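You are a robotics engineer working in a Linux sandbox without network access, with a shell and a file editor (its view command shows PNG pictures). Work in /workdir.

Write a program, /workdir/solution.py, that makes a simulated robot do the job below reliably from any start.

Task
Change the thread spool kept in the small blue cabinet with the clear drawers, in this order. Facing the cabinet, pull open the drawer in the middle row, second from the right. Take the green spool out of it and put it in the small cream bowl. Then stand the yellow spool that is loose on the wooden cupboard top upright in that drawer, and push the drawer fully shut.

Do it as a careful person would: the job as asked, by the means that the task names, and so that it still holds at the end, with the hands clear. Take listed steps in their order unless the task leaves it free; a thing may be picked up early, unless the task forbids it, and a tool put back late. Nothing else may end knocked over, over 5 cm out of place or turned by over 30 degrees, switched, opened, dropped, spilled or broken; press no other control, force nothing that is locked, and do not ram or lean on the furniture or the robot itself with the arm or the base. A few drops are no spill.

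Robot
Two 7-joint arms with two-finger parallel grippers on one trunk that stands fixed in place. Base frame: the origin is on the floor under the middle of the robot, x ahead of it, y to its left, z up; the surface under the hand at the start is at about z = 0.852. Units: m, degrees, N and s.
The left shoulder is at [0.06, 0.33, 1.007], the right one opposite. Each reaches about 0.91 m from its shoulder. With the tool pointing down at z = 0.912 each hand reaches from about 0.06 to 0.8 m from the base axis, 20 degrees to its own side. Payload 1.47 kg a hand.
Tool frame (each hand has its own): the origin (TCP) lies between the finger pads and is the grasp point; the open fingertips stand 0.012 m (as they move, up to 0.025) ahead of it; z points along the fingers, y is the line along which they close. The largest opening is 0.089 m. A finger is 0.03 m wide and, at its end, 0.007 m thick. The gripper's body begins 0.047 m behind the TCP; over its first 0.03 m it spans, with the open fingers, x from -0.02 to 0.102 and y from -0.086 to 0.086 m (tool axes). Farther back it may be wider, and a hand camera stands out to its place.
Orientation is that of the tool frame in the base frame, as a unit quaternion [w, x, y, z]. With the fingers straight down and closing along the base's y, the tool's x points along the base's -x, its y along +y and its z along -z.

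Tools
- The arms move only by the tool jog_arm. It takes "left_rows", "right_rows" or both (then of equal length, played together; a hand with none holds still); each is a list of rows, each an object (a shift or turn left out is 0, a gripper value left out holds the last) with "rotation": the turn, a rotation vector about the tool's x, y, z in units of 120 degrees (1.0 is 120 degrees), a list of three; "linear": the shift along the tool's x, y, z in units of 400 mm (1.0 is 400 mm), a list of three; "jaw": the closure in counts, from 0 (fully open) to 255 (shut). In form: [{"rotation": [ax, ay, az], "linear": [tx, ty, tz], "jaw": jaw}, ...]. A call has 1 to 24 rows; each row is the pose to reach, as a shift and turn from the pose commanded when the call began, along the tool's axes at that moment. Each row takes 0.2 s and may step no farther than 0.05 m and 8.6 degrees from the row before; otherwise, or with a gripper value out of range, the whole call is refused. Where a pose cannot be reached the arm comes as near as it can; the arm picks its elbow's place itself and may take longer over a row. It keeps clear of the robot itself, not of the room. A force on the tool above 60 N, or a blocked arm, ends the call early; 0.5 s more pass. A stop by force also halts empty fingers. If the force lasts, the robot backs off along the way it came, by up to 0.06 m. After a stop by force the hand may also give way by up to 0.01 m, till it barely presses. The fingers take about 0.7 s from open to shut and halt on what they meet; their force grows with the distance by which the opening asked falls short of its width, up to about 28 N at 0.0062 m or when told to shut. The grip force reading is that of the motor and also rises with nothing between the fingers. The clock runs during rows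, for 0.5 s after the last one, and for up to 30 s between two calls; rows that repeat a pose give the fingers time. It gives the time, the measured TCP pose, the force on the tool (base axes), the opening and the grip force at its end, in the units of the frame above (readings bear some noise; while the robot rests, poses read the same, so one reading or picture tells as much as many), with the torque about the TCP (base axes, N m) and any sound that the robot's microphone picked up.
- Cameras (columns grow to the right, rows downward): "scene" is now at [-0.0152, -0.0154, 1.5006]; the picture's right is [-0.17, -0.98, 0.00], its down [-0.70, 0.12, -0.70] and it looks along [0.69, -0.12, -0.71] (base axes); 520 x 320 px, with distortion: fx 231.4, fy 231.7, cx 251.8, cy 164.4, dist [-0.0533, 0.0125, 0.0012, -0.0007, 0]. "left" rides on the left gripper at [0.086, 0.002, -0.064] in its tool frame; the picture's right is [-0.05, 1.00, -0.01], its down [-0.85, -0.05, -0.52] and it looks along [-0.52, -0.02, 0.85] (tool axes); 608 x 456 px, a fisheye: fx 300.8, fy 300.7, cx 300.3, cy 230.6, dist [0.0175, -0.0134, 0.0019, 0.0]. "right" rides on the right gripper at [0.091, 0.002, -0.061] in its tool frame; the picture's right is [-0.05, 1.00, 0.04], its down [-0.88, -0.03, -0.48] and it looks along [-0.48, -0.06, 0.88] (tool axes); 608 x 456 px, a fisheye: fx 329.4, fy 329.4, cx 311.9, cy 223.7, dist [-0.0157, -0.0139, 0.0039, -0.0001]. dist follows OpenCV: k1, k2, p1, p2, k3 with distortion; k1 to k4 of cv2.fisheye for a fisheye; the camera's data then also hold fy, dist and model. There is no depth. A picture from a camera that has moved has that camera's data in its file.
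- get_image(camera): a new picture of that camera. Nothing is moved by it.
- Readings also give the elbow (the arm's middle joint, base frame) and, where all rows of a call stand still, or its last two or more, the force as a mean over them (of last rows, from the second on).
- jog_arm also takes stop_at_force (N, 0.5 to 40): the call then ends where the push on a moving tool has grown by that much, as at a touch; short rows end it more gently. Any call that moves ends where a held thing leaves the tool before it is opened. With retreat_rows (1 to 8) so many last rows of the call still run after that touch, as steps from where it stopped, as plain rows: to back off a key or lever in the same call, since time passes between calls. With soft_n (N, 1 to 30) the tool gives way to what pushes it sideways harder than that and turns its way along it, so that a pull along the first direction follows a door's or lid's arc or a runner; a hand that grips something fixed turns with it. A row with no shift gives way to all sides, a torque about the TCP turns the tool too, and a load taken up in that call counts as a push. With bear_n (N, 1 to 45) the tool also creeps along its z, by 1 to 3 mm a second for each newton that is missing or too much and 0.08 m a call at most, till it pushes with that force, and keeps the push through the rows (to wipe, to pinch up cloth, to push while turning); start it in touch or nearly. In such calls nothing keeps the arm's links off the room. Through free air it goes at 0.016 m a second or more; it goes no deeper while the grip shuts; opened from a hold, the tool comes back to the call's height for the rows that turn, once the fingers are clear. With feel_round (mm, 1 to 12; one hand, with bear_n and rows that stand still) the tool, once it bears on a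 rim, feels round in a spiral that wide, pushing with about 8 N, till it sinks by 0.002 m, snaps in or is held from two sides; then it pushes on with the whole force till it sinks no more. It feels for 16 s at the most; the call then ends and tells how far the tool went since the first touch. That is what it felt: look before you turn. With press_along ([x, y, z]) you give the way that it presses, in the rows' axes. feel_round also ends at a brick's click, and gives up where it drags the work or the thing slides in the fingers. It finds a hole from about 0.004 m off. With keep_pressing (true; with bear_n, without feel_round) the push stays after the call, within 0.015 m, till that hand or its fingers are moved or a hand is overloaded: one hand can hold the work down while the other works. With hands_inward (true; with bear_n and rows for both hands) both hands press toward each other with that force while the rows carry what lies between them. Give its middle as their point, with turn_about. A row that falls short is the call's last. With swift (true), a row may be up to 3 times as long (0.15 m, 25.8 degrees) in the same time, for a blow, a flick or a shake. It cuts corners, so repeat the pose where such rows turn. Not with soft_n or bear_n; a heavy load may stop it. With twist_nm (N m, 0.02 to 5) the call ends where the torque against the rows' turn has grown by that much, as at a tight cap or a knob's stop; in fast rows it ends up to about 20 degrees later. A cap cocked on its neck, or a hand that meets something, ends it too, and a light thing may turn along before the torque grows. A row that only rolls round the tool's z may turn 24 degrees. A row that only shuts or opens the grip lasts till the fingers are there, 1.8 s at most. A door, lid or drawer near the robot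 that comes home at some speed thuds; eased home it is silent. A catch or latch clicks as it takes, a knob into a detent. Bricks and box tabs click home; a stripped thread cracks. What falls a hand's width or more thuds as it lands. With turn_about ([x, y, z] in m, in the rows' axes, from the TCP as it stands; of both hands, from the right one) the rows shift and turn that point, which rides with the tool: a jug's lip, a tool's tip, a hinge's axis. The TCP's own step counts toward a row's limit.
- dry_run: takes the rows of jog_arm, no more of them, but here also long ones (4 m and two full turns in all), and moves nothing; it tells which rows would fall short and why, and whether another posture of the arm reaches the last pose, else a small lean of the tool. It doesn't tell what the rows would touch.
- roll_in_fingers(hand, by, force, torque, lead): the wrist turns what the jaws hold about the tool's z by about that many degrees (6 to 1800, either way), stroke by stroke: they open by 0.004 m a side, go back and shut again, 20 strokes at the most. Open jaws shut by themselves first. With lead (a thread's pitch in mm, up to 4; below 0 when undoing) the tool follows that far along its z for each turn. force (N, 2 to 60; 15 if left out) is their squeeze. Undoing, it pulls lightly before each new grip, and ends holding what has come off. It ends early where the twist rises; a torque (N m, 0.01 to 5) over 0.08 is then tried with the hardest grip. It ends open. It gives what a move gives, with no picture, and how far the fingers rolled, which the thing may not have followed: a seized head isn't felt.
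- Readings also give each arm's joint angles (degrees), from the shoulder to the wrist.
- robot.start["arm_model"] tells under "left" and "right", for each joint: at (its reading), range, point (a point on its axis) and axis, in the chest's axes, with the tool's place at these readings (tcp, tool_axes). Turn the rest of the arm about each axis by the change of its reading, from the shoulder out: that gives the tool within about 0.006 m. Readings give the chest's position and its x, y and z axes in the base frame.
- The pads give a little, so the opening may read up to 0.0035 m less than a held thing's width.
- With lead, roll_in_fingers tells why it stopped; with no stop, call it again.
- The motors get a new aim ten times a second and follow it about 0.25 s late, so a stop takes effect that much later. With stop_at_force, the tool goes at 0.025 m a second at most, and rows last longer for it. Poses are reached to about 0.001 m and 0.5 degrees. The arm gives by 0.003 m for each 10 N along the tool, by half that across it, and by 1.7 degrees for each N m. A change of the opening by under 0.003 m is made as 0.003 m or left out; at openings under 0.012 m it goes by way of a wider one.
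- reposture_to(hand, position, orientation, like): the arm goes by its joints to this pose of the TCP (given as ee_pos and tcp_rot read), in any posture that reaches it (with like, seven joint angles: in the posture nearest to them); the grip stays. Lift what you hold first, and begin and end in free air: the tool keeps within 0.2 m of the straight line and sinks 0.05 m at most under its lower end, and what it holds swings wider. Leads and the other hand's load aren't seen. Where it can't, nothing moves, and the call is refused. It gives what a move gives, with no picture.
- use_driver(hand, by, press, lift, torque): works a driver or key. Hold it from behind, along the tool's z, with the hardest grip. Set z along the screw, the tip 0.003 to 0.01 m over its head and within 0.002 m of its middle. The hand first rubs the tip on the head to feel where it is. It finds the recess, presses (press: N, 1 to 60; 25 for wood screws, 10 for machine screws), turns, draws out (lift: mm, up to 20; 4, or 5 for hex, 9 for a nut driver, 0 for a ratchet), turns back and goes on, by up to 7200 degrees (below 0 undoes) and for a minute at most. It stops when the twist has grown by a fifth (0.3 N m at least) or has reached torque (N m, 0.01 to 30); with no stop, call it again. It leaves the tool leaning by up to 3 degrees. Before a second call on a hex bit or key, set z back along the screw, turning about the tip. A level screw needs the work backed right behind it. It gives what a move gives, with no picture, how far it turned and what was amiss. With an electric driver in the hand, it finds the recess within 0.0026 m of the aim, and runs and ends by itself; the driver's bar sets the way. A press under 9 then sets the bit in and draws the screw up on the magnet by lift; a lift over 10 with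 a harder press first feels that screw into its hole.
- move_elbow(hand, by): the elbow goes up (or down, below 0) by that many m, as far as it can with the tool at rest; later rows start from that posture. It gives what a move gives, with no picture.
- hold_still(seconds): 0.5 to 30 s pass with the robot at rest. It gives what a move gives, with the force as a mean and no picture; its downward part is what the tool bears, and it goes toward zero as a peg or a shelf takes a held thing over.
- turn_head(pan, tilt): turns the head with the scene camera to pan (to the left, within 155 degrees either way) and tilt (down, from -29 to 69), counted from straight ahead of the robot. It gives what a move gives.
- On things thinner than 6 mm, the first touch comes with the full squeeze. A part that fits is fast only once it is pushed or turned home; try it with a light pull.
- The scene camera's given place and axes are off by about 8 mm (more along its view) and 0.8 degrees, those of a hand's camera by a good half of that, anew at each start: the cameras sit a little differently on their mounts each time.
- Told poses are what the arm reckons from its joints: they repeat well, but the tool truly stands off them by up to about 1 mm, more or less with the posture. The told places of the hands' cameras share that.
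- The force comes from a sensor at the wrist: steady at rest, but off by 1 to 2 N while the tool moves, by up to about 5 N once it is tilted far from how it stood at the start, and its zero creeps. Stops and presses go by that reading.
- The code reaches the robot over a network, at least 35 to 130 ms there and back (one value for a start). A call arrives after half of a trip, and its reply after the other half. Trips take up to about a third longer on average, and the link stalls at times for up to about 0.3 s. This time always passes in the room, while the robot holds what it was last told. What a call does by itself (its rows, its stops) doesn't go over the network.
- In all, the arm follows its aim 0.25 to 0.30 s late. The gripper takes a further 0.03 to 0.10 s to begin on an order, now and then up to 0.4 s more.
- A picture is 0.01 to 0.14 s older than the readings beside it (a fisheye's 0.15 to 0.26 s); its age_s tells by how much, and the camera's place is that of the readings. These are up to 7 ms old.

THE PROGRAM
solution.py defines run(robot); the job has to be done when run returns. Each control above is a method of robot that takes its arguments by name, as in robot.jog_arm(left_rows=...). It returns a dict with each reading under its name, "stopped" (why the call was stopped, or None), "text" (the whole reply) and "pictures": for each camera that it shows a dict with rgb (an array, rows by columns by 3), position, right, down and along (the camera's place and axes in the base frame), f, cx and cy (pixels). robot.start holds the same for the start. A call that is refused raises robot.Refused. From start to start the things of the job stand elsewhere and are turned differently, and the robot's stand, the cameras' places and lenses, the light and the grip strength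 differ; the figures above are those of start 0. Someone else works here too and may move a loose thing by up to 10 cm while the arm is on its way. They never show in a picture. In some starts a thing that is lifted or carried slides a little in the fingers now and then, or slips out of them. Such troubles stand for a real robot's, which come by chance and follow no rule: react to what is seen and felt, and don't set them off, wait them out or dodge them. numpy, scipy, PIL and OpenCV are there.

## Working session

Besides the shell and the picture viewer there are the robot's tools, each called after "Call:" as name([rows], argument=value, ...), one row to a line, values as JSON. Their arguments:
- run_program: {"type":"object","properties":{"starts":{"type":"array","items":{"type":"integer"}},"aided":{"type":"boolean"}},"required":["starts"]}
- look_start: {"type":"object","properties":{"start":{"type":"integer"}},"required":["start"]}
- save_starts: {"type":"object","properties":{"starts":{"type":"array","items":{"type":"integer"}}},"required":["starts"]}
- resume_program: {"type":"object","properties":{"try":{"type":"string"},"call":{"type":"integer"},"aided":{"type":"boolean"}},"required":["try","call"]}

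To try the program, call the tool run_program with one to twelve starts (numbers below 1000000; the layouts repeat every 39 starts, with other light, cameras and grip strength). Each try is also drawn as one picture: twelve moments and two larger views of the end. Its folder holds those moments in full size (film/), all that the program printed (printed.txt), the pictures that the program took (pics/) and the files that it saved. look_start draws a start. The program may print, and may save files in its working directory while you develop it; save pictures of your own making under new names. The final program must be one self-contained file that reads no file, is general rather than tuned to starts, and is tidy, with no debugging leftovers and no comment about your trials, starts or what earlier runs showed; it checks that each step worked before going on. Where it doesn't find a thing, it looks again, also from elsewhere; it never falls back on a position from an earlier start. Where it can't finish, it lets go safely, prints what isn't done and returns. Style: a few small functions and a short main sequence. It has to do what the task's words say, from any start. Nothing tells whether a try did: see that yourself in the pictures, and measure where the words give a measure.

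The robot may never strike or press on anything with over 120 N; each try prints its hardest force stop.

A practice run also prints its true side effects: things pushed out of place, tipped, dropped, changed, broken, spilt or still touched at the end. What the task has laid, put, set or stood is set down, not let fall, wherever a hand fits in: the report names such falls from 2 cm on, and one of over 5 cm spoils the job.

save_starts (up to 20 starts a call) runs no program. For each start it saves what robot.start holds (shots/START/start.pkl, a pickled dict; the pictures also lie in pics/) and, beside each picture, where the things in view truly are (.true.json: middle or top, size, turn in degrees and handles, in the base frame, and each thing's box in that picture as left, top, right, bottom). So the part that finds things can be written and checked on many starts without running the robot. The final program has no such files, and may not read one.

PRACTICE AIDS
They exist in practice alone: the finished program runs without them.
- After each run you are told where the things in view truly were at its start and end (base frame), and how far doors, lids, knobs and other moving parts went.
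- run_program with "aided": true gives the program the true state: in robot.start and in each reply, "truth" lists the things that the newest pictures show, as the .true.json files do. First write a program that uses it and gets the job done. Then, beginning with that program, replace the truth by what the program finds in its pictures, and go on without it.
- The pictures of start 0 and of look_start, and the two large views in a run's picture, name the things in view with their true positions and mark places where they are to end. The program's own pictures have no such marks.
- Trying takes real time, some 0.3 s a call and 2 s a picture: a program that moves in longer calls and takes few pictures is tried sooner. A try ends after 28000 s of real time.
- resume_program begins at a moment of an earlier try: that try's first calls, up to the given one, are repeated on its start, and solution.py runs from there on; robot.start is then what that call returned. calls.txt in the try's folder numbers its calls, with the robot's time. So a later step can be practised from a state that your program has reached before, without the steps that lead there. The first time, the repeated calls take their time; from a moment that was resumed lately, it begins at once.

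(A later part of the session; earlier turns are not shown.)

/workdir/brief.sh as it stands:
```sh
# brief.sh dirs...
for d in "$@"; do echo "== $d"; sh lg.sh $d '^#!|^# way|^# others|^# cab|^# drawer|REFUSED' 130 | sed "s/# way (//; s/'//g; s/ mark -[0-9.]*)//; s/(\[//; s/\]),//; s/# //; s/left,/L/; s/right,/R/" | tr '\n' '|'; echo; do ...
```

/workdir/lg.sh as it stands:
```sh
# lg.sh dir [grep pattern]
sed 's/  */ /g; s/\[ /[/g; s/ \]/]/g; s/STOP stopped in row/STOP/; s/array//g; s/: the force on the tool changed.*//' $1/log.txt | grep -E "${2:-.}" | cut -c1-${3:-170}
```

Call:
run_program(starts=[133,135,137,138,139,140,141,142,143,144], aided=true)

```text
start 133: the program ran to its end; ended at 295 s after 162 calls; force stops 0; side effects: none; picture: runs/052_start133/film.png
truly, at the start (base frame, m): middle third trimmings cabinet drawer middle [0.641, 0.172, 0.938], slid to 0.0258 (shut 0.0, open 0.132); thread spool middle [0.655, 0.175, 0.944], turned -104.0 degrees; small bowl middle [0.54, -0.117, 0.863], turned -31.0 degrees; thread spool middle [0.768, -0.367, 0.86], turned 162.0 degrees; middle third trimmings cabinet drawer inside top [0.642, 0.172, 0.923], turned -85.0 degrees; button middle [0.614, 0.182, 0.996], turned 95.0 degrees; button middle [0.624, 0.075, 0.996], turned -85.0 degrees; button middle [0.605, 0.29, 0.996], turned -85.0 degrees; top third trimmings cabinet drawer middle [0.666, 0.174, 1.009], slid to 0.0 (shut 0.0, open 0.132); button middle [0.635, 0.258, 0.996], turned -34.0 degrees; top right trimmings cabinet drawer middle [0.676, 0.067, 1.009], slid to 0.0 (shut 0.0, open 0.132); button middle [0.672, 0.083, 0.996], turned -61.0 degrees; top second trimmings cabinet drawer middle [0.657, 0.281, 1.009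], slid to 0.0 (shut 0.0, open 0.132); button middle [0.626, 0.051, 0.925], turned -76.0 degrees; button middle [0.596, 0.397, 0.996], turned -85.0 degrees; water bottle cap middle [0.676, -0.365, 1.052], turned -85.0 degrees
truly, at the end (base frame, m): middle third trimmings cabinet drawer middle [0.666, 0.174, 0.938], slid to -0.0 (shut 0.0, open 0.132); thread spool middle [0.538, -0.118, 0.867], turned -129.0 degrees; small bowl middle [0.54, -0.117, 0.863], turned -31.0 degrees; thread spool middle [0.648, 0.172, 0.944], turned -103.0 degrees; button middle [0.596, 0.397, 0.996], turned -85.0 degrees; button middle [0.605, 0.29, 0.996], turned -85.0 degrees; water bottle cap middle [0.676, -0.365, 1.052], turned -85.0 degrees; top left trimmings cabinet drawer middle [0.648, 0.389, 1.009], slid to 0.0 (shut 0.0, open 0.132); button middle [0.635, 0.258, 0.996], turned -34.0 degrees; button middle [0.614, 0.182, 0.996], turned 95.0 degrees; top second trimmings cabinet drawer middle [0.657, 0.281, 1.009], slid to 0.0 (shut 0.0, open 0.132); dial middle [0.531, -0.409, 0.89], turned to 0.0 degrees (shut 0.0, open 355.0)
truly, parts that move: middle third trimmings cabinet drawer slides from 0 (shut) to 132 (open) mm: 25.8 at the start, -0 to 131.9 on the way, -0 at the end; top third trimmings cabinet drawer slides from 0 (shut) to 132 (open) mm: 0 at the start, 0 to 0 on the way, 0 at the end; top right trimmings cabinet drawer slides from 0 (shut) to 132 (open) mm: 0 at the start, 0 to 0 on the way, 0 at the end; top second trimmings cabinet drawer slides from 0 (shut) to 132 (open) mm: 0 at the start, 0 to 0 on the way, 0 at the end; top left trimmings cabinet drawer slides from 0 (shut) to 132 (open) mm: 0 at the start, 0 to 0 on the way, 0 at the end; middle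 second trimmings cabinet drawer slides from 0 (shut) to 132 (open) mm: 0 at the start, 0 to 0 on the way, 0 at the end; middle left trimmings cabinet drawer slides from 0 (shut) to 132 (open) mm: 0 at the start, 0 to 0 on the way, 0 at the end; dial turns from 0 (shut) to 355 (open) degrees: 0 at the start, 0 to 0 on the way, 0 at the end
The spool is changed and the drawer is shut.
cpu 40 calls 162

start 135: the program ran to its end; ended at 315 s after 174 calls; force stops 0; side effects: none; picture: runs/052_start135/film.png
truly, at the start (base frame, m): middle third trimmings cabinet drawer middle [0.641, 0.156, 0.85], slid to 0.0 (shut 0.0, open 0.119); small bowl middle [0.449, 0.269, 0.781], turned 36.0 degrees; thread spool middle [0.389, -0.047, 0.783], turned 163.0 degrees; button middle [0.602, 0.364, 0.902], turned -92.0 degrees; button middle [0.64, 0.351, 0.902], turned -52.0 degrees; top left trimmings cabinet drawer middle [0.648, 0.351, 0.914], slid to 0.0 (shut 0.0, open 0.119); button middle [0.614, 0.225, 0.902], turned -104.0 degrees; top second trimmings cabinet drawer middle [0.644, 0.253, 0.914], slid to 0.0 (shut 0.0, open 0.119); button middle [0.638, 0.252, 0.902], turned -48.0 degrees; button middle [0.604, 0.187, 0.902], turned -83.0 degrees; middle left trimmings cabinet drawer middle [0.648, 0.351, 0.85], slid to 0.0 (shut 0.0, open 0.119); crayon middle [0.649, 0.326, 0.84], turned 1.0 degrees; crayon middle [0.65, 0.351, 0.84], turned -2.0 degrees; crayon middle [0.651, 0.376, 0.84], turned -5.0 degrees; crayon middle [0.647, 0.285, 0.84], turned 5.0 degrees; middle second trimmings cabinet drawer middle [0.644, 0.253, 0.85], slid to 0.0 (shut 0.0, open 0.119)
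truly, at the end (base frame, m): middle third trimmings cabinet drawer middle [0.641, 0.156, 0.85], slid to -0.0 (shut 0.0, open 0.119); thread spool middle [0.445, 0.267, 0.789], turned 134.0 degrees; small bowl middle [0.449, 0.269, 0.781], turned 36.0 degrees; water bottle cap middle [0.589, -0.328, 0.939], turned -92.0 degrees; spotlight switch rocker middle [0.723, -0.467, 1.136], turned to 7.0 degrees (shut -7.0, open 7.0)
truly, parts that move: middle third trimmings cabinet drawer slides from 0 (shut) to 119 (open) mm: 0 at the start, 0 to 119.2 on the way, -0 at the end; top left trimmings cabinet drawer slides from 0 (shut) to 119 (open) mm: 0 at the start, 0 to 0 on the way, 0 at the end; top second trimmings cabinet drawer slides from 0 (shut) to 119 (open) mm: 0 at the start, 0 to 0 on the way, 0 at the end; middle left trimmings cabinet drawer slides from 0 (shut) to 119 (open) mm: 0 at the start, 0 to 0 on the way, 0 at the end; middle second trimmings cabinet drawer slides from 0 (shut) to 119 (open) mm: 0 at the start, 0 to 0 on the way, 0 at the end; dial turns from 0 (shut) to 355 (open) degrees: 0 at the start, 0 to 0 on the way, 0 at the end; top third trimmings cabinet drawer slides from 0 (shut) to 119 (open) mm: 0 at the start, 0 to 0 on the way, 0 at the end; top right trimmings cabinet drawer slides from 0 (shut) to 119 (open) mm: 0 at the start, 0 to 0 on the way, 0 at the end
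Setback: stopped (left hand): the held thing left the tool; the commanded pose is now the measured one
The spool is changed and the drawer is shut.
cpu 52 calls 174

start 137: the program ran to its end; ended at 301 s after 175 calls; force stops 0; side effects: none; picture: runs/052_start137/film.png
truly, at the start (base frame, m): middle third trimmings cabinet drawer middle [0.657, 0.133, 0.923], slid to 0.0 (shut 0.0, open 0.128); small bowl middle [0.427, 0.198, 0.85], turned 176.0 degrees; thread spool middle [0.371, 0.057, 0.848], turned 173.0 degrees; middle third trimmings cabinet drawer inside top [0.659, 0.133, 0.908], turned -95.0 degrees; top right trimmings cabinet drawer middle [0.647, 0.029, 0.992], slid to 0.0 (shut 0.0, open 0.128); dial middle [0.485, -0.212, 0.876], turned to 0.0 degrees (shut 0.0, open 355.0); middle right trimmings cabinet drawer middle [0.647, 0.029, 0.923], slid to 0.0 (shut 0.0, open 0.128); button middle [0.628, 0.359, 0.979], turned -95.0 degrees; button middle [0.642, 0.243, 0.979], turned -74.0 degrees; button middle [0.637, 0.138, 0.979], turned -117.0 degrees; top third trimmings cabinet drawer middle [0.657, 0.133, 0.992], slid to 0.0 (shut 0.0, open 0.128); drying timer middle [0.485, -0.212, 0.844], turned -95.0 degrees; top second trimmings cabinet drawer middle [0.667, 0.238, 0.992], slid to 0.0 (shut 0.0, open 0.128); button middle [0.668, 0.343, 0.979], turned 125.0 degrees; top left trimmings cabinet drawer middle [0.677, 0.342, 0.992], slid to 0.0 (shut 0.0, open 0.128); button middle [0.672, 0.257, 0.979], turned 111.0 degrees
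truly, at the end (base frame, m): middle third trimmings cabinet drawer middle [0.657, 0.133, 0.923], slid to -0.0 (shut 0.0, open 0.128); thread spool middle [0.426, 0.198, 0.855], turned -20.0 degrees; small bowl middle [0.427, 0.198, 0.85], turned 176.0 degrees; thread spool middle [0.626, 0.136, 0.929], turned -148.0 degrees; water bottle cap middle [0.573, -0.385, 1.034], turned -95.0 degrees; button middle [0.628, 0.359, 0.979], turned -95.0 degrees; water bottle middle [0.573, -0.385, 0.933], turned -95.0 degrees; button middle [0.642, 0.243, 0.979], turned -74.0 degrees; dial middle [0.485, -0.212, 0.876], turned to 0.0 degrees (shut 0.0, open 355.0); spotlight switch rocker middle [0.708, -0.543, 1.231], turned to 7.0 degrees (shut -7.0, open 7.0); top left trimmings cabinet drawer middle [0.677, 0.342, 0.992], slid to 0.0 (shut 0.0, open 0.128); top second trimmings cabinet drawer middle [0.667, 0.238, 0.992], slid to 0.0 (shut 0.0, open 0.128)
truly, parts that move: middle third trimmings cabinet drawer slides from 0 (shut) to 128 (open) mm: 0 at the start, 0 to 128.5 on the way, -0 at the end; top right trimmings cabinet drawer slides from 0 (shut) to 128 (open) mm: 0 at the start, 0 to 0 on the way, 0 at the end; dial turns from 0 (shut) to 355 (open) degrees: 0 at the start, 0 to 0 on the way, 0 at the end; middle right trimmings cabinet drawer slides from 0 (shut) to 128 (open) mm: 0 at the start, 0 to 0 on the way, 0 at the end; top third trimmings cabinet drawer slides from 0 (shut) to 128 (open) mm: 0 at the start, 0 to 0 on the way, 0 at the end; top second trimmings cabinet drawer slides from 0 (shut) to 128 (open) mm: 0 at the start, 0 to 0 on the way, 0 at the end; top left trimmings cabinet drawer slides from 0 (shut) to 128 (open) mm: 0 at the start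, 0 to 0 on the way, 0 at the end; bottom right trimmings cabinet drawer slides from 0 (shut) to 128 (open) mm: 0 at the start, 0 to 0 on the way, 0 at the end
The spool is changed and the drawer is shut.
cpu 49 calls 175

start 138: the program ran to its end; ended at 265 s after 152 calls; force stops 0; side effects: none; picture: runs/052_start138/film.png
truly, at the start (base frame, m): middle third trimmings cabinet drawer middle [0.705, 0.094, 0.934], slid to 0.0261 (shut 0.0, open 0.131); thread spool middle [0.719, 0.094, 0.943], turned -89.0 degrees; small bowl middle [0.517, -0.19, 0.859], turned -76.0 degrees; thread spool middle [0.655, -0.273, 0.86], turned 136.0 degrees; middle third trimmings cabinet drawer inside top [0.707, 0.094, 0.919], turned -94.0 degrees; button middle [0.681, 0.108, 0.992], turned -94.0 degrees; button middle [0.677, -0.02, 0.992], turned 47.0 degrees; button middle [0.695, 0.236, 0.992], turned -90.0 degrees; button middle [0.725, 0.119, 0.992], turned -48.0 degrees; top third trimmings cabinet drawer middle [0.731, 0.092, 1.005], slid to 0.0 (shut 0.0, open 0.131); button middle [0.73, 0.066, 0.992], turned 12.0 degrees; top second trimmings cabinet drawer middle [0.738, 0.199, 1.005], slid to 0.0 (shut 0.0, open 0.131); button middle [0.671, -0.017, 0.921], turned -61.0 degrees; button middle [0.723, 0.012, 0.992], turned -83.0 degrees; top right trimmings cabinet drawer middle [0.724, -0.015, 1.005], slid to 0.0 (shut 0.0, open 0.131); button middle [0.695, 0.323, 0.992], turned -94.0 degrees
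truly, at the end (base frame, m): middle third trimmings cabinet drawer middle [0.731, 0.092, 0.934], slid to -0.0 (shut 0.0, open 0.131); thread spool middle [0.515, -0.191, 0.867], turned -119.0 degrees; small bowl middle [0.517, -0.19, 0.859], turned -76.0 degrees; thread spool middle [0.699, 0.093, 0.943], turned 179.0 degrees; water bottle cap middle [0.66, -0.44, 1.035], turned -94.0 degrees; dial middle [0.511, -0.471, 0.886], turned to 0.0 degrees (shut 0.0, open 355.0)
truly, parts that move: middle third trimmings cabinet drawer slides from 0 (shut) to 131 (open) mm: 26.1 at the start, 0 to 131 on the way, -0 at the end; top third trimmings cabinet drawer slides from 0 (shut) to 131 (open) mm: 0 at the start, 0 to 0 on the way, 0 at the end; top second trimmings cabinet drawer slides from 0 (shut) to 131 (open) mm: 0 at the start, 0 to 0 on the way, 0 at the end; top right trimmings cabinet drawer slides from 0 (shut) to 131 (open) mm: 0 at the start, 0 to 0 on the way, 0 at the end; top left trimmings cabinet drawer slides from 0 (shut) to 131 (open) mm: 0 at the start, 0 to 0 on the way, 0 at the end; middle second trimmings cabinet drawer slides from 0 (shut) to 131 (open) mm: 0 at the start, 0 to 0 on the way, 0 at the end; middle left trimmings cabinet drawer slides from 0 (shut) to 131 (open) mm: 0 at the start, 0 to 0 on the way, 0 at the end; dial turns from 0 (shut) to 355 (open) degrees: 0 at the start, 0 to 0 on the way, 0 at the end
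Setback: the yellow spool is not seen where it was
The spool is changed and the drawer is shut.
cpu 52 calls 152

start 139: the program ran to its end; ended at 244 s after 142 calls; force stops 0; side effects: none; picture: runs/052_start139/film.png
truly, at the start (base frame, m): middle third trimmings cabinet drawer middle [0.623, 0.26, 0.866], slid to 0.0 (shut 0.0, open 0.12); thread spool middle [0.581, 0.27, 0.873], turned -154.0 degrees; small bowl middle [0.611, -0.077, 0.797], turned -60.0 degrees; thread spool middle [0.52, 0.123, 0.797], turned -99.0 degrees; button middle [0.566, 0.365, 0.919], turned -84.0 degrees; button middle [0.555, 0.463, 0.919], turned 96.0 degrees; button middle [0.595, 0.455, 0.919], turned -44.0 degrees; top left trimmings cabinet drawer middle [0.603, 0.456, 0.931], slid to 0.0 (shut 0.0, open 0.12); top second trimmings cabinet drawer middle [0.613, 0.358, 0.931], slid to 0.0 (shut 0.0, open 0.12); top third trimmings cabinet drawer middle [0.623, 0.26, 0.931], slid to 0.0 (shut 0.0, open 0.12); middle left trimmings cabinet drawer middle [0.603, 0.456, 0.866], slid to 0.0 (shut 0.0, open 0.12); middle second trimmings cabinet drawer middle [0.613, 0.358, 0.866], slid to 0.0 (shut 0.0, open 0.12); crayon middle [0.607, 0.431, 0.856], turned 9.0 degrees; crayon middle [0.604, 0.456, 0.856], turned 6.0 degrees; crayon middle [0.613, 0.371, 0.856], turned 5.0 degrees; crayon middle [0.613, 0.333, 0.856], turned 8.0 degrees
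truly, at the end (base frame, m): middle third trimmings cabinet drawer middle [0.623, 0.26, 0.866], slid to -0.0 (shut 0.0, open 0.12); thread spool middle [0.607, -0.075, 0.803], turned 175.0 degrees; small bowl middle [0.611, -0.077, 0.797], turned -60.0 degrees; thread spool middle [0.605, 0.258, 0.873], turned -63.0 degrees; button middle [0.566, 0.365, 0.919], turned -84.0 degrees; button middle [0.555, 0.463, 0.919], turned 96.0 degrees; top second trimmings cabinet drawer middle [0.613, 0.358, 0.931], slid to 0.0 (shut 0.0, open 0.12); water bottle cap middle [0.642, -0.231, 0.959], turned -84.0 degrees
truly, parts that move: middle third trimmings cabinet drawer slides from 0 (shut) to 120 (open) mm: 0 at the start, 0 to 120 on the way, -0 at the end; top left trimmings cabinet drawer slides from 0 (shut) to 120 (open) mm: 0 at the start, 0 to 0 on the way, 0 at the end; top second trimmings cabinet drawer slides from 0 (shut) to 120 (open) mm: 0 at the start, 0 to 0 on the way, 0 at the end; top third trimmings cabinet drawer slides from 0 (shut) to 120 (open) mm: 0 at the start, 0 to 0 on the way, 0 at the end; middle left trimmings cabinet drawer slides from 0 (shut) to 120 (open) mm: 0 at the start, 0 to 0 on the way, 0 at the end; middle second trimmings cabinet drawer slides from 0 (shut) to 120 (open) mm: 0 at the start, 0 to 0 on the way, 0 at the end; top right trimmings cabinet drawer slides from 0 (shut) to 120 (open) mm: 0 at the start, 0 to 0 on the way, 0 at the end; dial turns from 0 (shut) to 355 (open) degrees: 0 at the start, 0 to 0 on the way, 0 at the end
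The spool is changed and the drawer is shut.
cpu 27 calls 142

start 140: the program ran to its end; ended at 270 s after 159 calls; force stops 0; side effects: none; picture: runs/052_start140/film.png
truly, at the start (base frame, m): middle third trimmings cabinet drawer middle [0.588, 0.043, 0.852], slid to 0.0 (shut 0.0, open 0.12); small bowl middle [0.416, 0.183, 0.784], turned -19.0 degrees; thread spool middle [0.482, -0.085, 0.784], turned -82.0 degrees; button middle [0.553, -0.052, 0.905], turned -76.0 degrees; top right trimmings cabinet drawer middle [0.579, -0.055, 0.917], slid to 0.0 (shut 0.0, open 0.12); button middle [0.557, -0.028, 0.905], turned -169.0 degrees; button middle [0.56, 0.253, 0.905], turned -95.0 degrees; button middle [0.538, 0.018, 0.905], turned -100.0 degrees; top left trimmings cabinet drawer middle [0.605, 0.238, 0.917], slid to 0.0 (shut 0.0, open 0.12); top second trimmings cabinet drawer middle [0.596, 0.14, 0.917], slid to 0.0 (shut 0.0, open 0.12); button middle [0.597, 0.238, 0.905], turned -55.0 degrees; button middle [0.581, 0.12, 0.905], turned -92.0 degrees; middle right trimmings cabinet drawer middle [0.579, -0.055, 0.852], slid to 0.0 (shut 0.0, open 0.12); button middle [0.535, -0.02, 0.84], turned -90.0 degrees; dial middle [0.402, -0.158, 0.808], turned to 0.0 degrees (shut 0.0, open 355.0); top third trimmings cabinet drawer middle [0.588, 0.043, 0.917], slid to 0.0 (shut 0.0, open 0.12)
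truly, at the end (base frame, m): middle third trimmings cabinet drawer middle [0.588, 0.043, 0.852], slid to -0.0 (shut 0.0, open 0.12); thread spool middle [0.413, 0.182, 0.79], turned 36.0 degrees; small bowl middle [0.416, 0.183, 0.784], turned -19.0 degrees; thread spool middle [0.563, 0.044, 0.859], turned -105.0 degrees; middle third trimmings cabinet drawer inside top [0.589, 0.043, 0.838], turned -95.0 degrees; water bottle cap middle [0.512, -0.441, 0.937], turned -95.0 degrees; spotlight switch rocker middle [0.639, -0.587, 1.139], turned to 7.0 degrees (shut -7.0, open 7.0); button middle [0.56, 0.253, 0.905], turned -95.0 degrees
truly, parts that move: middle third trimmings cabinet drawer slides from 0 (shut) to 120 (open) mm: 0 at the start, 0 to 119.7 on the way, -0 at the end; top right trimmings cabinet drawer slides from 0 (shut) to 120 (open) mm: 0 at the start, 0 to 0 on the way, 0 at the end; top left trimmings cabinet drawer slides from 0 (shut) to 120 (open) mm: 0 at the start, 0 to 0 on the way, 0 at the end; top second trimmings cabinet drawer slides from 0 (shut) to 120 (open) mm: 0 at the start, 0 to 0 on the way, 0 at the end; middle right trimmings cabinet drawer slides from 0 (shut) to 120 (open) mm: 0 at the start, 0 to 0 on the way, 0 at the end; dial turns from 0 (shut) to 355 (open) degrees: 0 at the start, 0 to 0 on the way, 0 at the end; top third trimmings cabinet drawer slides from 0 (shut) to 120 (open) mm: 0 at the start, 0 to 0 on the way, 0 at the end; middle left trimmings cabinet drawer slides from 0 (shut) to 120 (open) mm: 0 at the start, 0 to 0 on the way, 0 at the end
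The spool is changed and the drawer is shut.
cpu 30 calls 159

start 141: the program ran to its end; ended at 343 s after 188 calls; force stops 0; side effects: none; picture: runs/052_start141/film.png
truly, at the start (base frame, m): middle third trimmings cabinet drawer middle [0.576, 0.63, 0.858], slid to 0.0 (shut 0.0, open 0.119); small bowl middle [0.38, 0.547, 0.791], turned -154.0 degrees; thread spool middle [0.608, 0.421, 0.79], turned 2.0 degrees; middle third trimmings cabinet drawer inside top [0.578, 0.631, 0.844], turned -51.0 degrees; button middle [0.411, 0.762, 0.911], turned -51.0 degrees; button middle [0.448, 0.777, 0.911], turned -11.0 degrees; top left trimmings cabinet drawer middle [0.455, 0.782, 0.923], slid to 0.0 (shut 0.0, open 0.119); button middle [0.488, 0.696, 0.911], turned -61.0 degrees; middle left trimmings cabinet drawer middle [0.455, 0.782, 0.858], slid to 0.0 (shut 0.0, open 0.119); crayon middle [0.456, 0.783, 0.848], turned 39.0 degrees; crayon middle [0.471, 0.764, 0.848], turned 42.0 degrees; thread spool middle [0.43, 0.77, 0.801], turned -51.0 degrees; top second trimmings cabinet drawer middle [0.516, 0.706, 0.923], slid to 0.0 (shut 0.0, open 0.119); button middle [0.523, 0.672, 0.911], turned 34.0 degrees; bottom left trimmings cabinet drawer middle [0.455, 0.782, 0.794], slid to 0.0 (shut 0.0, open 0.119); crayon middle [0.509, 0.717, 0.848], turned 37.0 degrees
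truly, at the end (base frame, m): middle third trimmings cabinet drawer middle [0.576, 0.63, 0.858], slid to -0.0 (shut 0.0, open 0.119); thread spool middle [0.343, 0.6, 0.796], turned -86.0 degrees; small bowl middle [0.343, 0.601, 0.791], turned -154.0 degrees; thread spool middle [0.565, 0.62, 0.865], turned 42.0 degrees
truly, parts that move: middle third trimmings cabinet drawer slides from 0 (shut) to 119 (open) mm: 0 at the start, 0 to 119.4 on the way, -0 at the end; top left trimmings cabinet drawer slides from 0 (shut) to 119 (open) mm: 0 at the start, 0 to 0 on the way, 0 at the end; middle left trimmings cabinet drawer slides from 0 (shut) to 119 (open) mm: 0 at the start, 0 to 0 on the way, 0 at the end; top second trimmings cabinet drawer slides from 0 (shut) to 119 (open) mm: 0 at the start, 0 to 0 on the way, 0 at the end; bottom left trimmings cabinet drawer slides from 0 (shut) to 119 (open) mm: 0 at the start, 0 to 0 on the way, 0 at the end; top third trimmings cabinet drawer slides from 0 (shut) to 119 (open) mm: 0 at the start, 0 to 0 on the way, 0 at the end; middle second trimmings cabinet drawer slides from 0 (shut) to 119 (open) mm: 0 at the start, 0 to 0 on the way, 0 at the end; dial turns from 0 (shut) to 355 (open) degrees: 0 at the start, 0 to 0 on the way, 0 at the end
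The spool is changed and the drawer is shut.
cpu 41 calls 188

start 142: the program ran to its end; ended at 245 s after 139 calls; force stops 0; side effects: none; picture: runs/052_start142/film.png
truly, at the start (base frame, m): middle third trimmings cabinet drawer middle [0.803, 0.13, 0.954], slid to 0.0 (shut 0.0, open 0.134); thread spool middle [0.819, 0.139, 0.961], turned 68.0 degrees; small bowl middle [0.544, -0.097, 0.879], turned 155.0 degrees; thread spool middle [0.779, -0.108, 0.876], turned 132.0 degrees; middle third trimmings cabinet drawer inside top [0.804, 0.13, 0.938], turned -88.0 degrees; button middle [0.746, 0.25, 1.012], turned -88.0 degrees; dial middle [0.693, -0.25, 0.905], turned to 0.0 degrees (shut 0.0, open 355.0)
truly, at the end (base frame, m): middle third trimmings cabinet drawer middle [0.803, 0.13, 0.954], slid to 0.0 (shut 0.0, open 0.134); thread spool middle [0.544, -0.099, 0.884], turned 43.0 degrees; small bowl middle [0.544, -0.097, 0.879], turned 155.0 degrees; thread spool middle [0.784, 0.128, 0.961], turned 161.0 degrees; middle third trimmings cabinet drawer inside top [0.804, 0.13, 0.938], turned -88.0 degrees
truly, parts that move: middle third trimmings cabinet drawer slides from 0 (shut) to 134 (open) mm: 0 at the start, 0 to 134.2 on the way, 0 at the end; dial turns from 0 (shut) to 355 (open) degrees: 0 at the start, 0 to 0 on the way, 0 at the end; top second trimmings cabinet drawer slides from 0 (shut) to 134 (open) mm: 0 at the start, 0 to 0 on the way, 0 at the end; top left trimmings cabinet drawer slides from 0 (shut) to 134 (open) mm: 0 at the start, 0 to 0 on the way, 0 at the end; spotlight switch rocker turns from -7 (shut) to 7 (open) degrees: 7 at the start, 7 to 7 on the way, 7 at the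 end; top right trimmings cabinet drawer slides from 0 (shut) to 134 (open) mm: 0 at the start, 0 to 0 on the way, 0 at the end; middle right trimmings cabinet drawer slides from 0 (shut) to 134 (open) mm: 0 at the start, 0 to 0 on the way, 0 at the end; top third trimmings cabinet drawer slides from 0 (shut) to 134 (open) mm: 0 at the start, 0 to 0 on the way, 0 at the end
The spool is changed and the drawer is shut.
cpu 31 calls 139

start 143: the program ran to its end; ended at 396 s after 212 calls; force stops 0; side effects: none; picture: runs/052_start143/film.png
truly, at the start (base frame, m): middle third trimmings cabinet drawer middle [0.737, 0.227, 0.97], slid to 0.0 (shut 0.0, open 0.135); thread spool middle [0.682, 0.253, 0.979], turned 110.0 degrees; small bowl middle [0.677, -0.146, 0.892], turned -76.0 degrees; thread spool middle [0.448, -0.305, 0.894], turned -85.0 degrees; middle third trimmings cabinet drawer inside top [0.739, 0.227, 0.954], turned -87.0 degrees; dial middle [0.575, -0.342, 0.92], turned to 0.0 degrees (shut 0.0, open 355.0); drying timer middle [0.575, -0.342, 0.887], turned -87.0 degrees; button middle [0.692, 0.312, 1.029], turned 143.0 degrees; button middle [0.715, 0.203, 1.029], turned -41.0 degrees; water bottle cap middle [0.725, -0.324, 1.076], turned -87.0 degrees; button middle [0.726, 0.147, 1.029], turned -25.0 degrees; top third trimmings cabinet drawer middle [0.737, 0.227, 1.042], slid to 0.0 (shut 0.0, open 0.135); button middle [0.734, 0.304, 1.029], turned -30.0 degrees; top second trimmings cabinet drawer middle [0.732, 0.337, 1.042], slid to 0.0 (shut 0.0, open 0.135); top right trimmings cabinet drawer middle [0.742, 0.117, 1.042], slid to 0.0 (shut 0.0, open 0.135); button middle [0.754, 0.239, 1.029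], turned -164.0 degrees
truly, at the end (base frame, m): middle third trimmings cabinet drawer middle [0.737, 0.227, 0.97], slid to -0.0 (shut 0.0, open 0.135); thread spool middle [0.673, -0.147, 0.901], turned 79.0 degrees; small bowl middle [0.677, -0.146, 0.892], turned -76.0 degrees; thread spool middle [0.718, 0.225, 0.979], turned -40.0 degrees; middle third trimmings cabinet drawer inside top [0.739, 0.227, 0.954], turned -87.0 degrees; dial middle [0.575, -0.342, 0.92], turned to 0.0 degrees (shut 0.0, open 355.0); button middle [0.692, 0.312, 1.029], turned 143.0 degrees; button middle [0.674, 0.457, 1.029], turned -87.0 degrees; water bottle cap middle [0.725, -0.324, 1.076], turned -87.0 degrees; drying timer middle [0.575, -0.342, 0.887], turned -87.0 degrees
truly, parts that move: middle third trimmings cabinet drawer slides from 0 (shut) to 135 (open) mm: 0 at the start, 0 to 134.7 on the way, -0 at the end; dial turns from 0 (shut) to 355 (open) degrees: 0 at the start, 0 to 0 on the way, 0 at the end; top third trimmings cabinet drawer slides from 0 (shut) to 135 (open) mm: 0 at the start, 0 to 0 on the way, 0 at the end; top second trimmings cabinet drawer slides from 0 (shut) to 135 (open) mm: 0 at the start, 0 to 0 on the way, 0 at the end; top right trimmings cabinet drawer slides from 0 (shut) to 135 (open) mm: 0 at the start, 0 to 0 on the way, 0 at the end; top left trimmings cabinet drawer slides from 0 (shut) to 135 (open) mm: 0 at the start, 0 to 0 on the way, 0 at the end; middle second trimmings cabinet drawer slides from 0 (shut) to 135 (open) mm: 0 at the start, 0 to 0 on the way, 0 at the end; spotlight switch rocker turns from -7 (shut) to 7 (open) degrees: 7 at the start, 7 to 7 on the way, 7 at the end
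The spool is changed and the drawer is shut.
cpu 45 calls 212

start 144: the program ran to its end; ended at 240 s after 144 calls; force stops 0; side effects: none; picture: runs/052_start144/film.png
truly, at the start (base frame, m): middle third trimmings cabinet drawer middle [0.633, 0.168, 0.926], slid to 0.0256 (shut 0.0, open 0.129); thread spool middle [0.636, 0.184, 0.934], turned 72.0 degrees; small bowl middle [0.392, 0.119, 0.855], turned -2.0 degrees; thread spool middle [0.364, -0.298, 0.853], turned 76.0 degrees; middle third trimmings cabinet drawer inside top [0.635, 0.168, 0.911], turned -90.0 degrees; button middle [0.631, 0.178, 0.982], turned -17.0 degrees; button middle [0.618, 0.094, 0.982], turned -84.0 degrees; top third trimmings cabinet drawer middle [0.658, 0.169, 0.996], slid to 0.0 (shut 0.0, open 0.129); button middle [0.642, 0.3, 0.982], turned -84.0 degrees; top second trimmings cabinet drawer middle [0.658, 0.274, 0.996], slid to 0.0 (shut 0.0, open 0.129); button middle [0.647, 0.091, 0.982], turned -75.0 degrees; button middle [0.607, 0.391, 0.982], turned 90.0 degrees; button middle [0.665, 0.163, 0.982], turned -106.0 degrees; button middle [0.664, 0.269, 0.982], turned 113.0 degrees; water bottle cap middle [0.627, -0.356, 1.039], turned -90.0 degrees; top right trimmings cabinet drawer middle [0.659, 0.064, 0.996], slid to 0.0 (shut 0.0, open 0.129)
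truly, at the end (base frame, m): middle third trimmings cabinet drawer middle [0.658, 0.169, 0.926], slid to -0.0 (shut 0.0, open 0.129); thread spool middle [0.392, 0.118, 0.86], turned 57.0 degrees; small bowl middle [0.393, 0.119, 0.855], turned -2.0 degrees; thread spool middle [0.635, 0.168, 0.934], turned 116.0 degrees; water bottle cap middle [0.627, -0.356, 1.039], turned -90.0 degrees; button middle [0.607, 0.391, 0.982], turned 90.0 degrees; dial middle [0.482, -0.358, 0.879], turned to 0.0 degrees (shut 0.0, open 355.0); button middle [0.642, 0.3, 0.982], turned -84.0 degrees; top left trimmings cabinet drawer middle [0.657, 0.379, 0.996], slid to 0.0 (shut 0.0, open 0.129); top second trimmings cabinet drawer middle [0.658, 0.274, 0.996], slid to 0.0 (shut 0.0, open 0.129); button middle [0.631, 0.178, 0.982], turned -17.0 degrees; drying timer middle [0.482, -0.358, 0.848], turned -90.0 degrees; button middle [0.664, 0.269, 0.982], turned 113.0 degrees
truly, parts that move: middle third trimmings cabinet drawer slides from 0 (shut) to 129 (open) mm: 25.6 at the start, -0 to 128.7 on the way, -0 at the end; top third trimmings cabinet drawer slides from 0 (shut) to 129 (open) mm: 0 at the start, 0 to 0 on the way, 0 at the end; top second trimmings cabinet drawer slides from 0 (shut) to 129 (open) mm: 0 at the start, 0 to 0 on the way, 0 at the end; top right trimmings cabinet drawer slides from 0 (shut) to 129 (open) mm: 0 at the start, 0 to 0 on the way, 0 at the end; top left trimmings cabinet drawer slides from 0 (shut) to 129 (open) mm: 0 at the start, 0 to 0 on the way, 0 at the end; middle left trimmings cabinet drawer slides from 0 (shut) to 129 (open) mm: 0 at the start, 0 to 0 on the way, 0 at the end; middle second trimmings cabinet drawer slides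 from 0 (shut) to 129 (open) mm: 0 at the start, 0 to 0 on the way, 0 at the end; dial turns from 0 (shut) to 355 (open) degrees: 0 at the start, 0 to 0 on the way, 0 at the end
The spool is changed and the drawer is shut.
cpu 43 calls 144
```

```bash
cd /workdir && cp -r dev /tmp/dev_bak5 2>/dev/null; cat > fin.sh <<'E'
for d in "$@"; do echo "${d##*start} g0 $(sh lg.sh $d '^# see green' | head -1 | sed -E 's/.*q 0 \[([-0-9]+)[^ ]* ([-0-9]+)[^ ]* ([-0-9]+).*\] (True|False) .* ([0-9]+)$/\1,\2,\3 \5/') y $(sh lg.sh $d '^# see yellow' | tail -1 | sed -E 's/.*q 0 \[([-0-9]+)[^ ]* ([-0-9]+)[^ ]* ([-0-9]+).*\] (True|False) .* ([0-9]+)$/\1,\2,\3 \5/') ways $(grep -c '^# way' $d/log.txt) thud $(grep -c thud $d/log.txt)"; done
E
sh fin.sh runs/052_*; for s in 135 137; do sh lg.sh runs/052_start$s . 150 | sed 's/q\[[-0-9 ]*\]//' | grep -B1 -A2 -E ' jog . 40 ' | head -4; done; sh brief.sh runs/052_start133 runs/052_start135 runs/052_start141 runs/052_start143 | sed 's/cab [^|]*|//g'; sh lg.sh runs/052_start141 '^# see bowl'
```

```text
133 g0 37,-2,104 0 y 78,0,105 0 ways 8 thud 0
135 g0 -5,12,97 0 y -4,-16,97 0 ways 8 thud 0
137 g0 28,-29,102 0 y 76,0,102 0 ways 9 thud 0
138 g0 36,-0,106 0 y 79,1,106 0 ways 7 thud 0
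139 g0 86,-13,96 0 y 71,-0,98 0 ways 6 thud 0
140 g0 0,15,96 0 y 71,0,96 0 ways 7 thud 0
141 g0 25,25,96 0 y 72,0,97 0 ways 9 thud 0
142 g0 36,-8,107 0 y 77,0,107 0 ways 6 thud 0
143 g0 106,-29,107 0 y 79,0,109 0 ways 12 thud 0
144 g0 48,-15,104 0 y 77,-0,104 0 ways 7 thud 0
43 64.3 jog l j127 [30. -0.7 108.7] [0 35] F [-0.7 -2.8 0.4] op 56.0  
44 68.1 jog l 40 [44.5 -0.2 108.8] [0 35] F [-0.7 -1.5 1.8] op 56.0  
45 72.5 jog l 13 [137.6 0.2 108.1] [0 35] F [-0.4 -1.3 0.4] op 56.0  
46 75.6 jog l 10 [148.8 0.2 107.7] [0 35] F [-1.8 2.2 0.] op 56.0  STOP 13 (left hand)
41 55.6 jog l j115 [29.4 -0.3 115.2] [0 35] F [-1.5 0.3 -0.6] op 60.3  
42 59.4 jog l 40 [43.8 0. 114.6] [0 35] F [-2.1 4.4 -0.5] op 60.3  
43 64.0 jog l 13 [145.9 0.4 113.2] [0 35] F [-0.4 -0. -1.5] op 60.3  
44 66.9 jog l 10 [157.3 0.5 113.3] [0 35] F [-0.6 2.2 -0.6] op 59.9  STOP 12 (left hand)
== runs/052_start133
others [-51.5 542.9 42.2 235.] [99.7 571.9 35.8 75.]|drawer 23.0 [25.8]|L 0, 35 gap 12.0|L -5, 20 gap 12.0|L -30, 20 gap 12.0|R 95, -70 gap 4.2|R 150, -70 gap 12.0 mark 4.8)|L 5, 10 gap 12.0|L 45, 10 gap 12.0 mark 4.9)|L 0, 35 gap 6.0|drawer 0.0 [-0.0]|#! The spool is changed and the drawer is shut.|#! cpu 40 calls 162|
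== runs/052_start135
others [93.1 176.1 32.5 70.] [-30.8 481.5 39.1 235.]|drawer 0.0 [0.0]|L 0, 35 gap 7.2|L 175, -32 gap 2.0|L 150, -30 gap 7.2|L 35, 10 gap 6.3|L 60, 10 gap 11.7|L 5, 10 gap 12.0|L 30, 10 gap 12.0 mark 4.9)|#! Setback: stopped (left hand): the held thing left the tool; the commanded pose is now the measured one|R 0, 35 gap 5.0|drawer 0.0 [-0.0]|#! The spool is changed and the drawer is shut.|#! cpu 52 calls 174|
== runs/052_start141
others [-39.2 488.7 39.2 235.] [88.1 166.1 32.8 75.]|drawer 0.0 [0.0]|L 0, 35 gap 7.2|L 0, 20 gap 3.8|L 0, 20 gap 5.9|L 90, 0 gap 7.3|L 25, 10 gap 8.3|L 45, 10 gap 11.8|L -10, 10 gap 4.8|L 30, 10 gap 12.0 mark 4.9)|L 0, 30 gap 5.0|drawer 0.0 [-0.0]|#! The spool is changed and the drawer is shut.|#! cpu 41 calls 188|
== runs/052_start143
others [-43.2 550.2 42.8 235.] [102.7 565.8 36.2 70.]|drawer 0.0 [0.0]|L 0, 35 gap 6.4|L 0, 5 gap 4.5|L 0, 35 gap 12.0|L 0, 35 gap 12.0|L 0, 5 gap 4.1|L 0, 35 gap 12.0|L 0, 35 gap 12.0|L 85, 30 gap 3.4|L -15, 30 gap 12.0|R -15, 20 gap 12.0|R 30, 20 gap 12.0 mark 4.4)|L 0, 35 gap 6.0|drawer 0.0 [-0.0]|#! The spool is changed and the drawer is shut.|#! cpu 45 calls 212|
# see bowl 9 q 0 [134.2 -57.8 21.6 58.4 43.2] True err [0.4 0.2 -1.2 0.9 -1.8] 0
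# see bowl 1 q 0 [128.8 -123.9 22. 58. 44.1] True err [-0.1 -0.6 -0.7 0.5 -0.9] 0
# see bowl 2 q 0 [129.5 -123.6 22.2 57.7 44.4] True err [0.6 -0.3 -0.6 0.2 -0.6] 0
# see bowl 1 q 0 [128.8 -123.9 21.9 57.9 43.9] True err [-0.1 -0.6 -0.8 0.4 -1.1] 0
# see bowl 1 q 0 [129.2 -124. 21.9 57.9 43.8] True err [0.3 -0.7 -0.8 0.4 -1.2] 0
# see bowl 1 q 0 [129.1 -124.2 21.9 57.9 43.8] True err [0.2 -0.9 -0.8 0.4 -1.2] 0
# see bowl 1 q 0 [129.1 -124.1 21.9 57.9 43.8] True err [0.2 -0.8 -0.8 0.4 -1.2] 0
# see bowl 1 q 0 [129. -124.1 21.8 57.9 43.6] True err [0.1 -0.8 -0.9 0.4 -1.4] 0
# see bowl 1 q 0 [129. -124.3 21.9 57.9 43.8] True err [0.1 -1. -0.8 0.4 -1.2] 0
```

```bash
cd /workdir && sh fin.sh runs/*_start18 runs/051_start137 runs/*_start20 runs/*_start23 2>/dev/null| cut -c1-80; sh lg.sh runs/052_start135 . 170 | sed 's/q\[[-0-9 ]*\]//' | grep -B22 -A3 '#! Setback' | grep -v SNAP
```

```text
18 g0 # see green 1 q [3 4 3 4 81 56 71 71] [-5.1 12.4 96.2 15. 43.] True err [-
18 g0 # see green 1 q [3 4 3 3 80 55 72 72] [-4.8 12.3 96.5 15. 43.7] True err [
137 g0 27,-29,102 0 y 77,0,102 0 ways 13 thud 0
20 g0 # see green 1 q [15 14 16 17 81 52 51 63] [28. -30.3 102.3 15. 43.] True e
23 g0 # see green 1 q [6 7 8 7 82 55 69 69] [1. 15.2 96.8 13.7 42.4] True err [-
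# see bowl 1 q 0 [127.9 -103.8 21.9 58.7 43.8] True err [3.2 1.5 1.4 -1.8 2.8] 0
126 224.6 rep l [144.3 -105.2 155.2] [15 15] F [-0.5 -0.1 0.6] op 48.8 dq 1 
# see green 1 q 0 [128.3 -103.1 29.6 14.5 44.4] True err [-0.3 -0. 1.2 -0. 0.4] 0
129 227.5 rep l [138.1 -104.4 186.4] [16 19] F [-0.5 -0.4 0.1] op 48.8 dq 0 
130 229.2 rep l [187.3 209. 146.7] [0 15] F [-0.7 -0.3 0.7] op 48.8 dq 4 
# see yellow 1 q 0 [169.8 213.5 22.4 14.9 44.9] True err [-1.2 0.5 -0.1 0.4 0.9] 0
133 232.0 rep l [185.4 207.7 148.6] [0 15] F [-0.4 -0.1 0.3] op 48.8 dq 4 
# way ('left', ([5, 10]), 'gap 12.0 mark -2.9')
136 246.1 jog l j112 [185.5 207.8 148.5] [0 15] F [-0.4 -0. 0.3] op 48.8  
137 247.2 rep l [200.3 213.4 200.8] [5 10] F [-0.4 -0. 0.9] op 48.8 dq 5 
138 251.9 jog l 10 [168.9 213.7 102.8] [5 10] F [-0.2 -0.3 0.3] op 48.8  
# see yellow 1 q 0 [169.7 213.4 22.3 14.9 44.6] True err [-1.3 0.4 -0.2 0.4 0.6] 0
141 256.8 jog l 5 [169.7 213.1 43.6] [5 10] F [-0.5 -0.1 0.7] op 48.8  
142 258.4 jog l j255 [169.6 213. 43.7] [5 10] F [-0.5 -0.2 0.7] op 28.1  load [1.5 0. -0.1] tilt 0 
143 260.0 jog l [170.4 213.9 103.4] [5 10] F [-0.5 -0.1 0.6] op 28.1  load [1.9 0.1 0.2] tilt 1 
144 262.4 jog l [199.8 213.9 199.8] [5 10] F [-0.7 -0.5 0.7] op 27.5  load [1.3 -0.4 -0.2] tilt 0 
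# way ('left', ([30, 10]), 'gap 12.0 mark 4.9')
145 264.1 rep l [101.6 0. 217.9] [30 10] F [-0.6 -0.2 0.8] op 0.0 dq 0 load [-105.7 -16.9 -99.3] tilt 0 STOP stopped (left hand): the held thing left the tool; the comman
#! Setback: stopped (left hand): the held thing left the tool; the commanded pose is now the measured one
147 266.8 rep l [147.5 -5.9 320.1] [0 15] F [-0.6 -0.5 0.9] op 0.0 dq 0 
# see yellow 1 q 0 [-4.7 -15.9 97.4 13.8 44.3] True err [-0.5 0.9 -0.1 -0.7 0.3] 0
```

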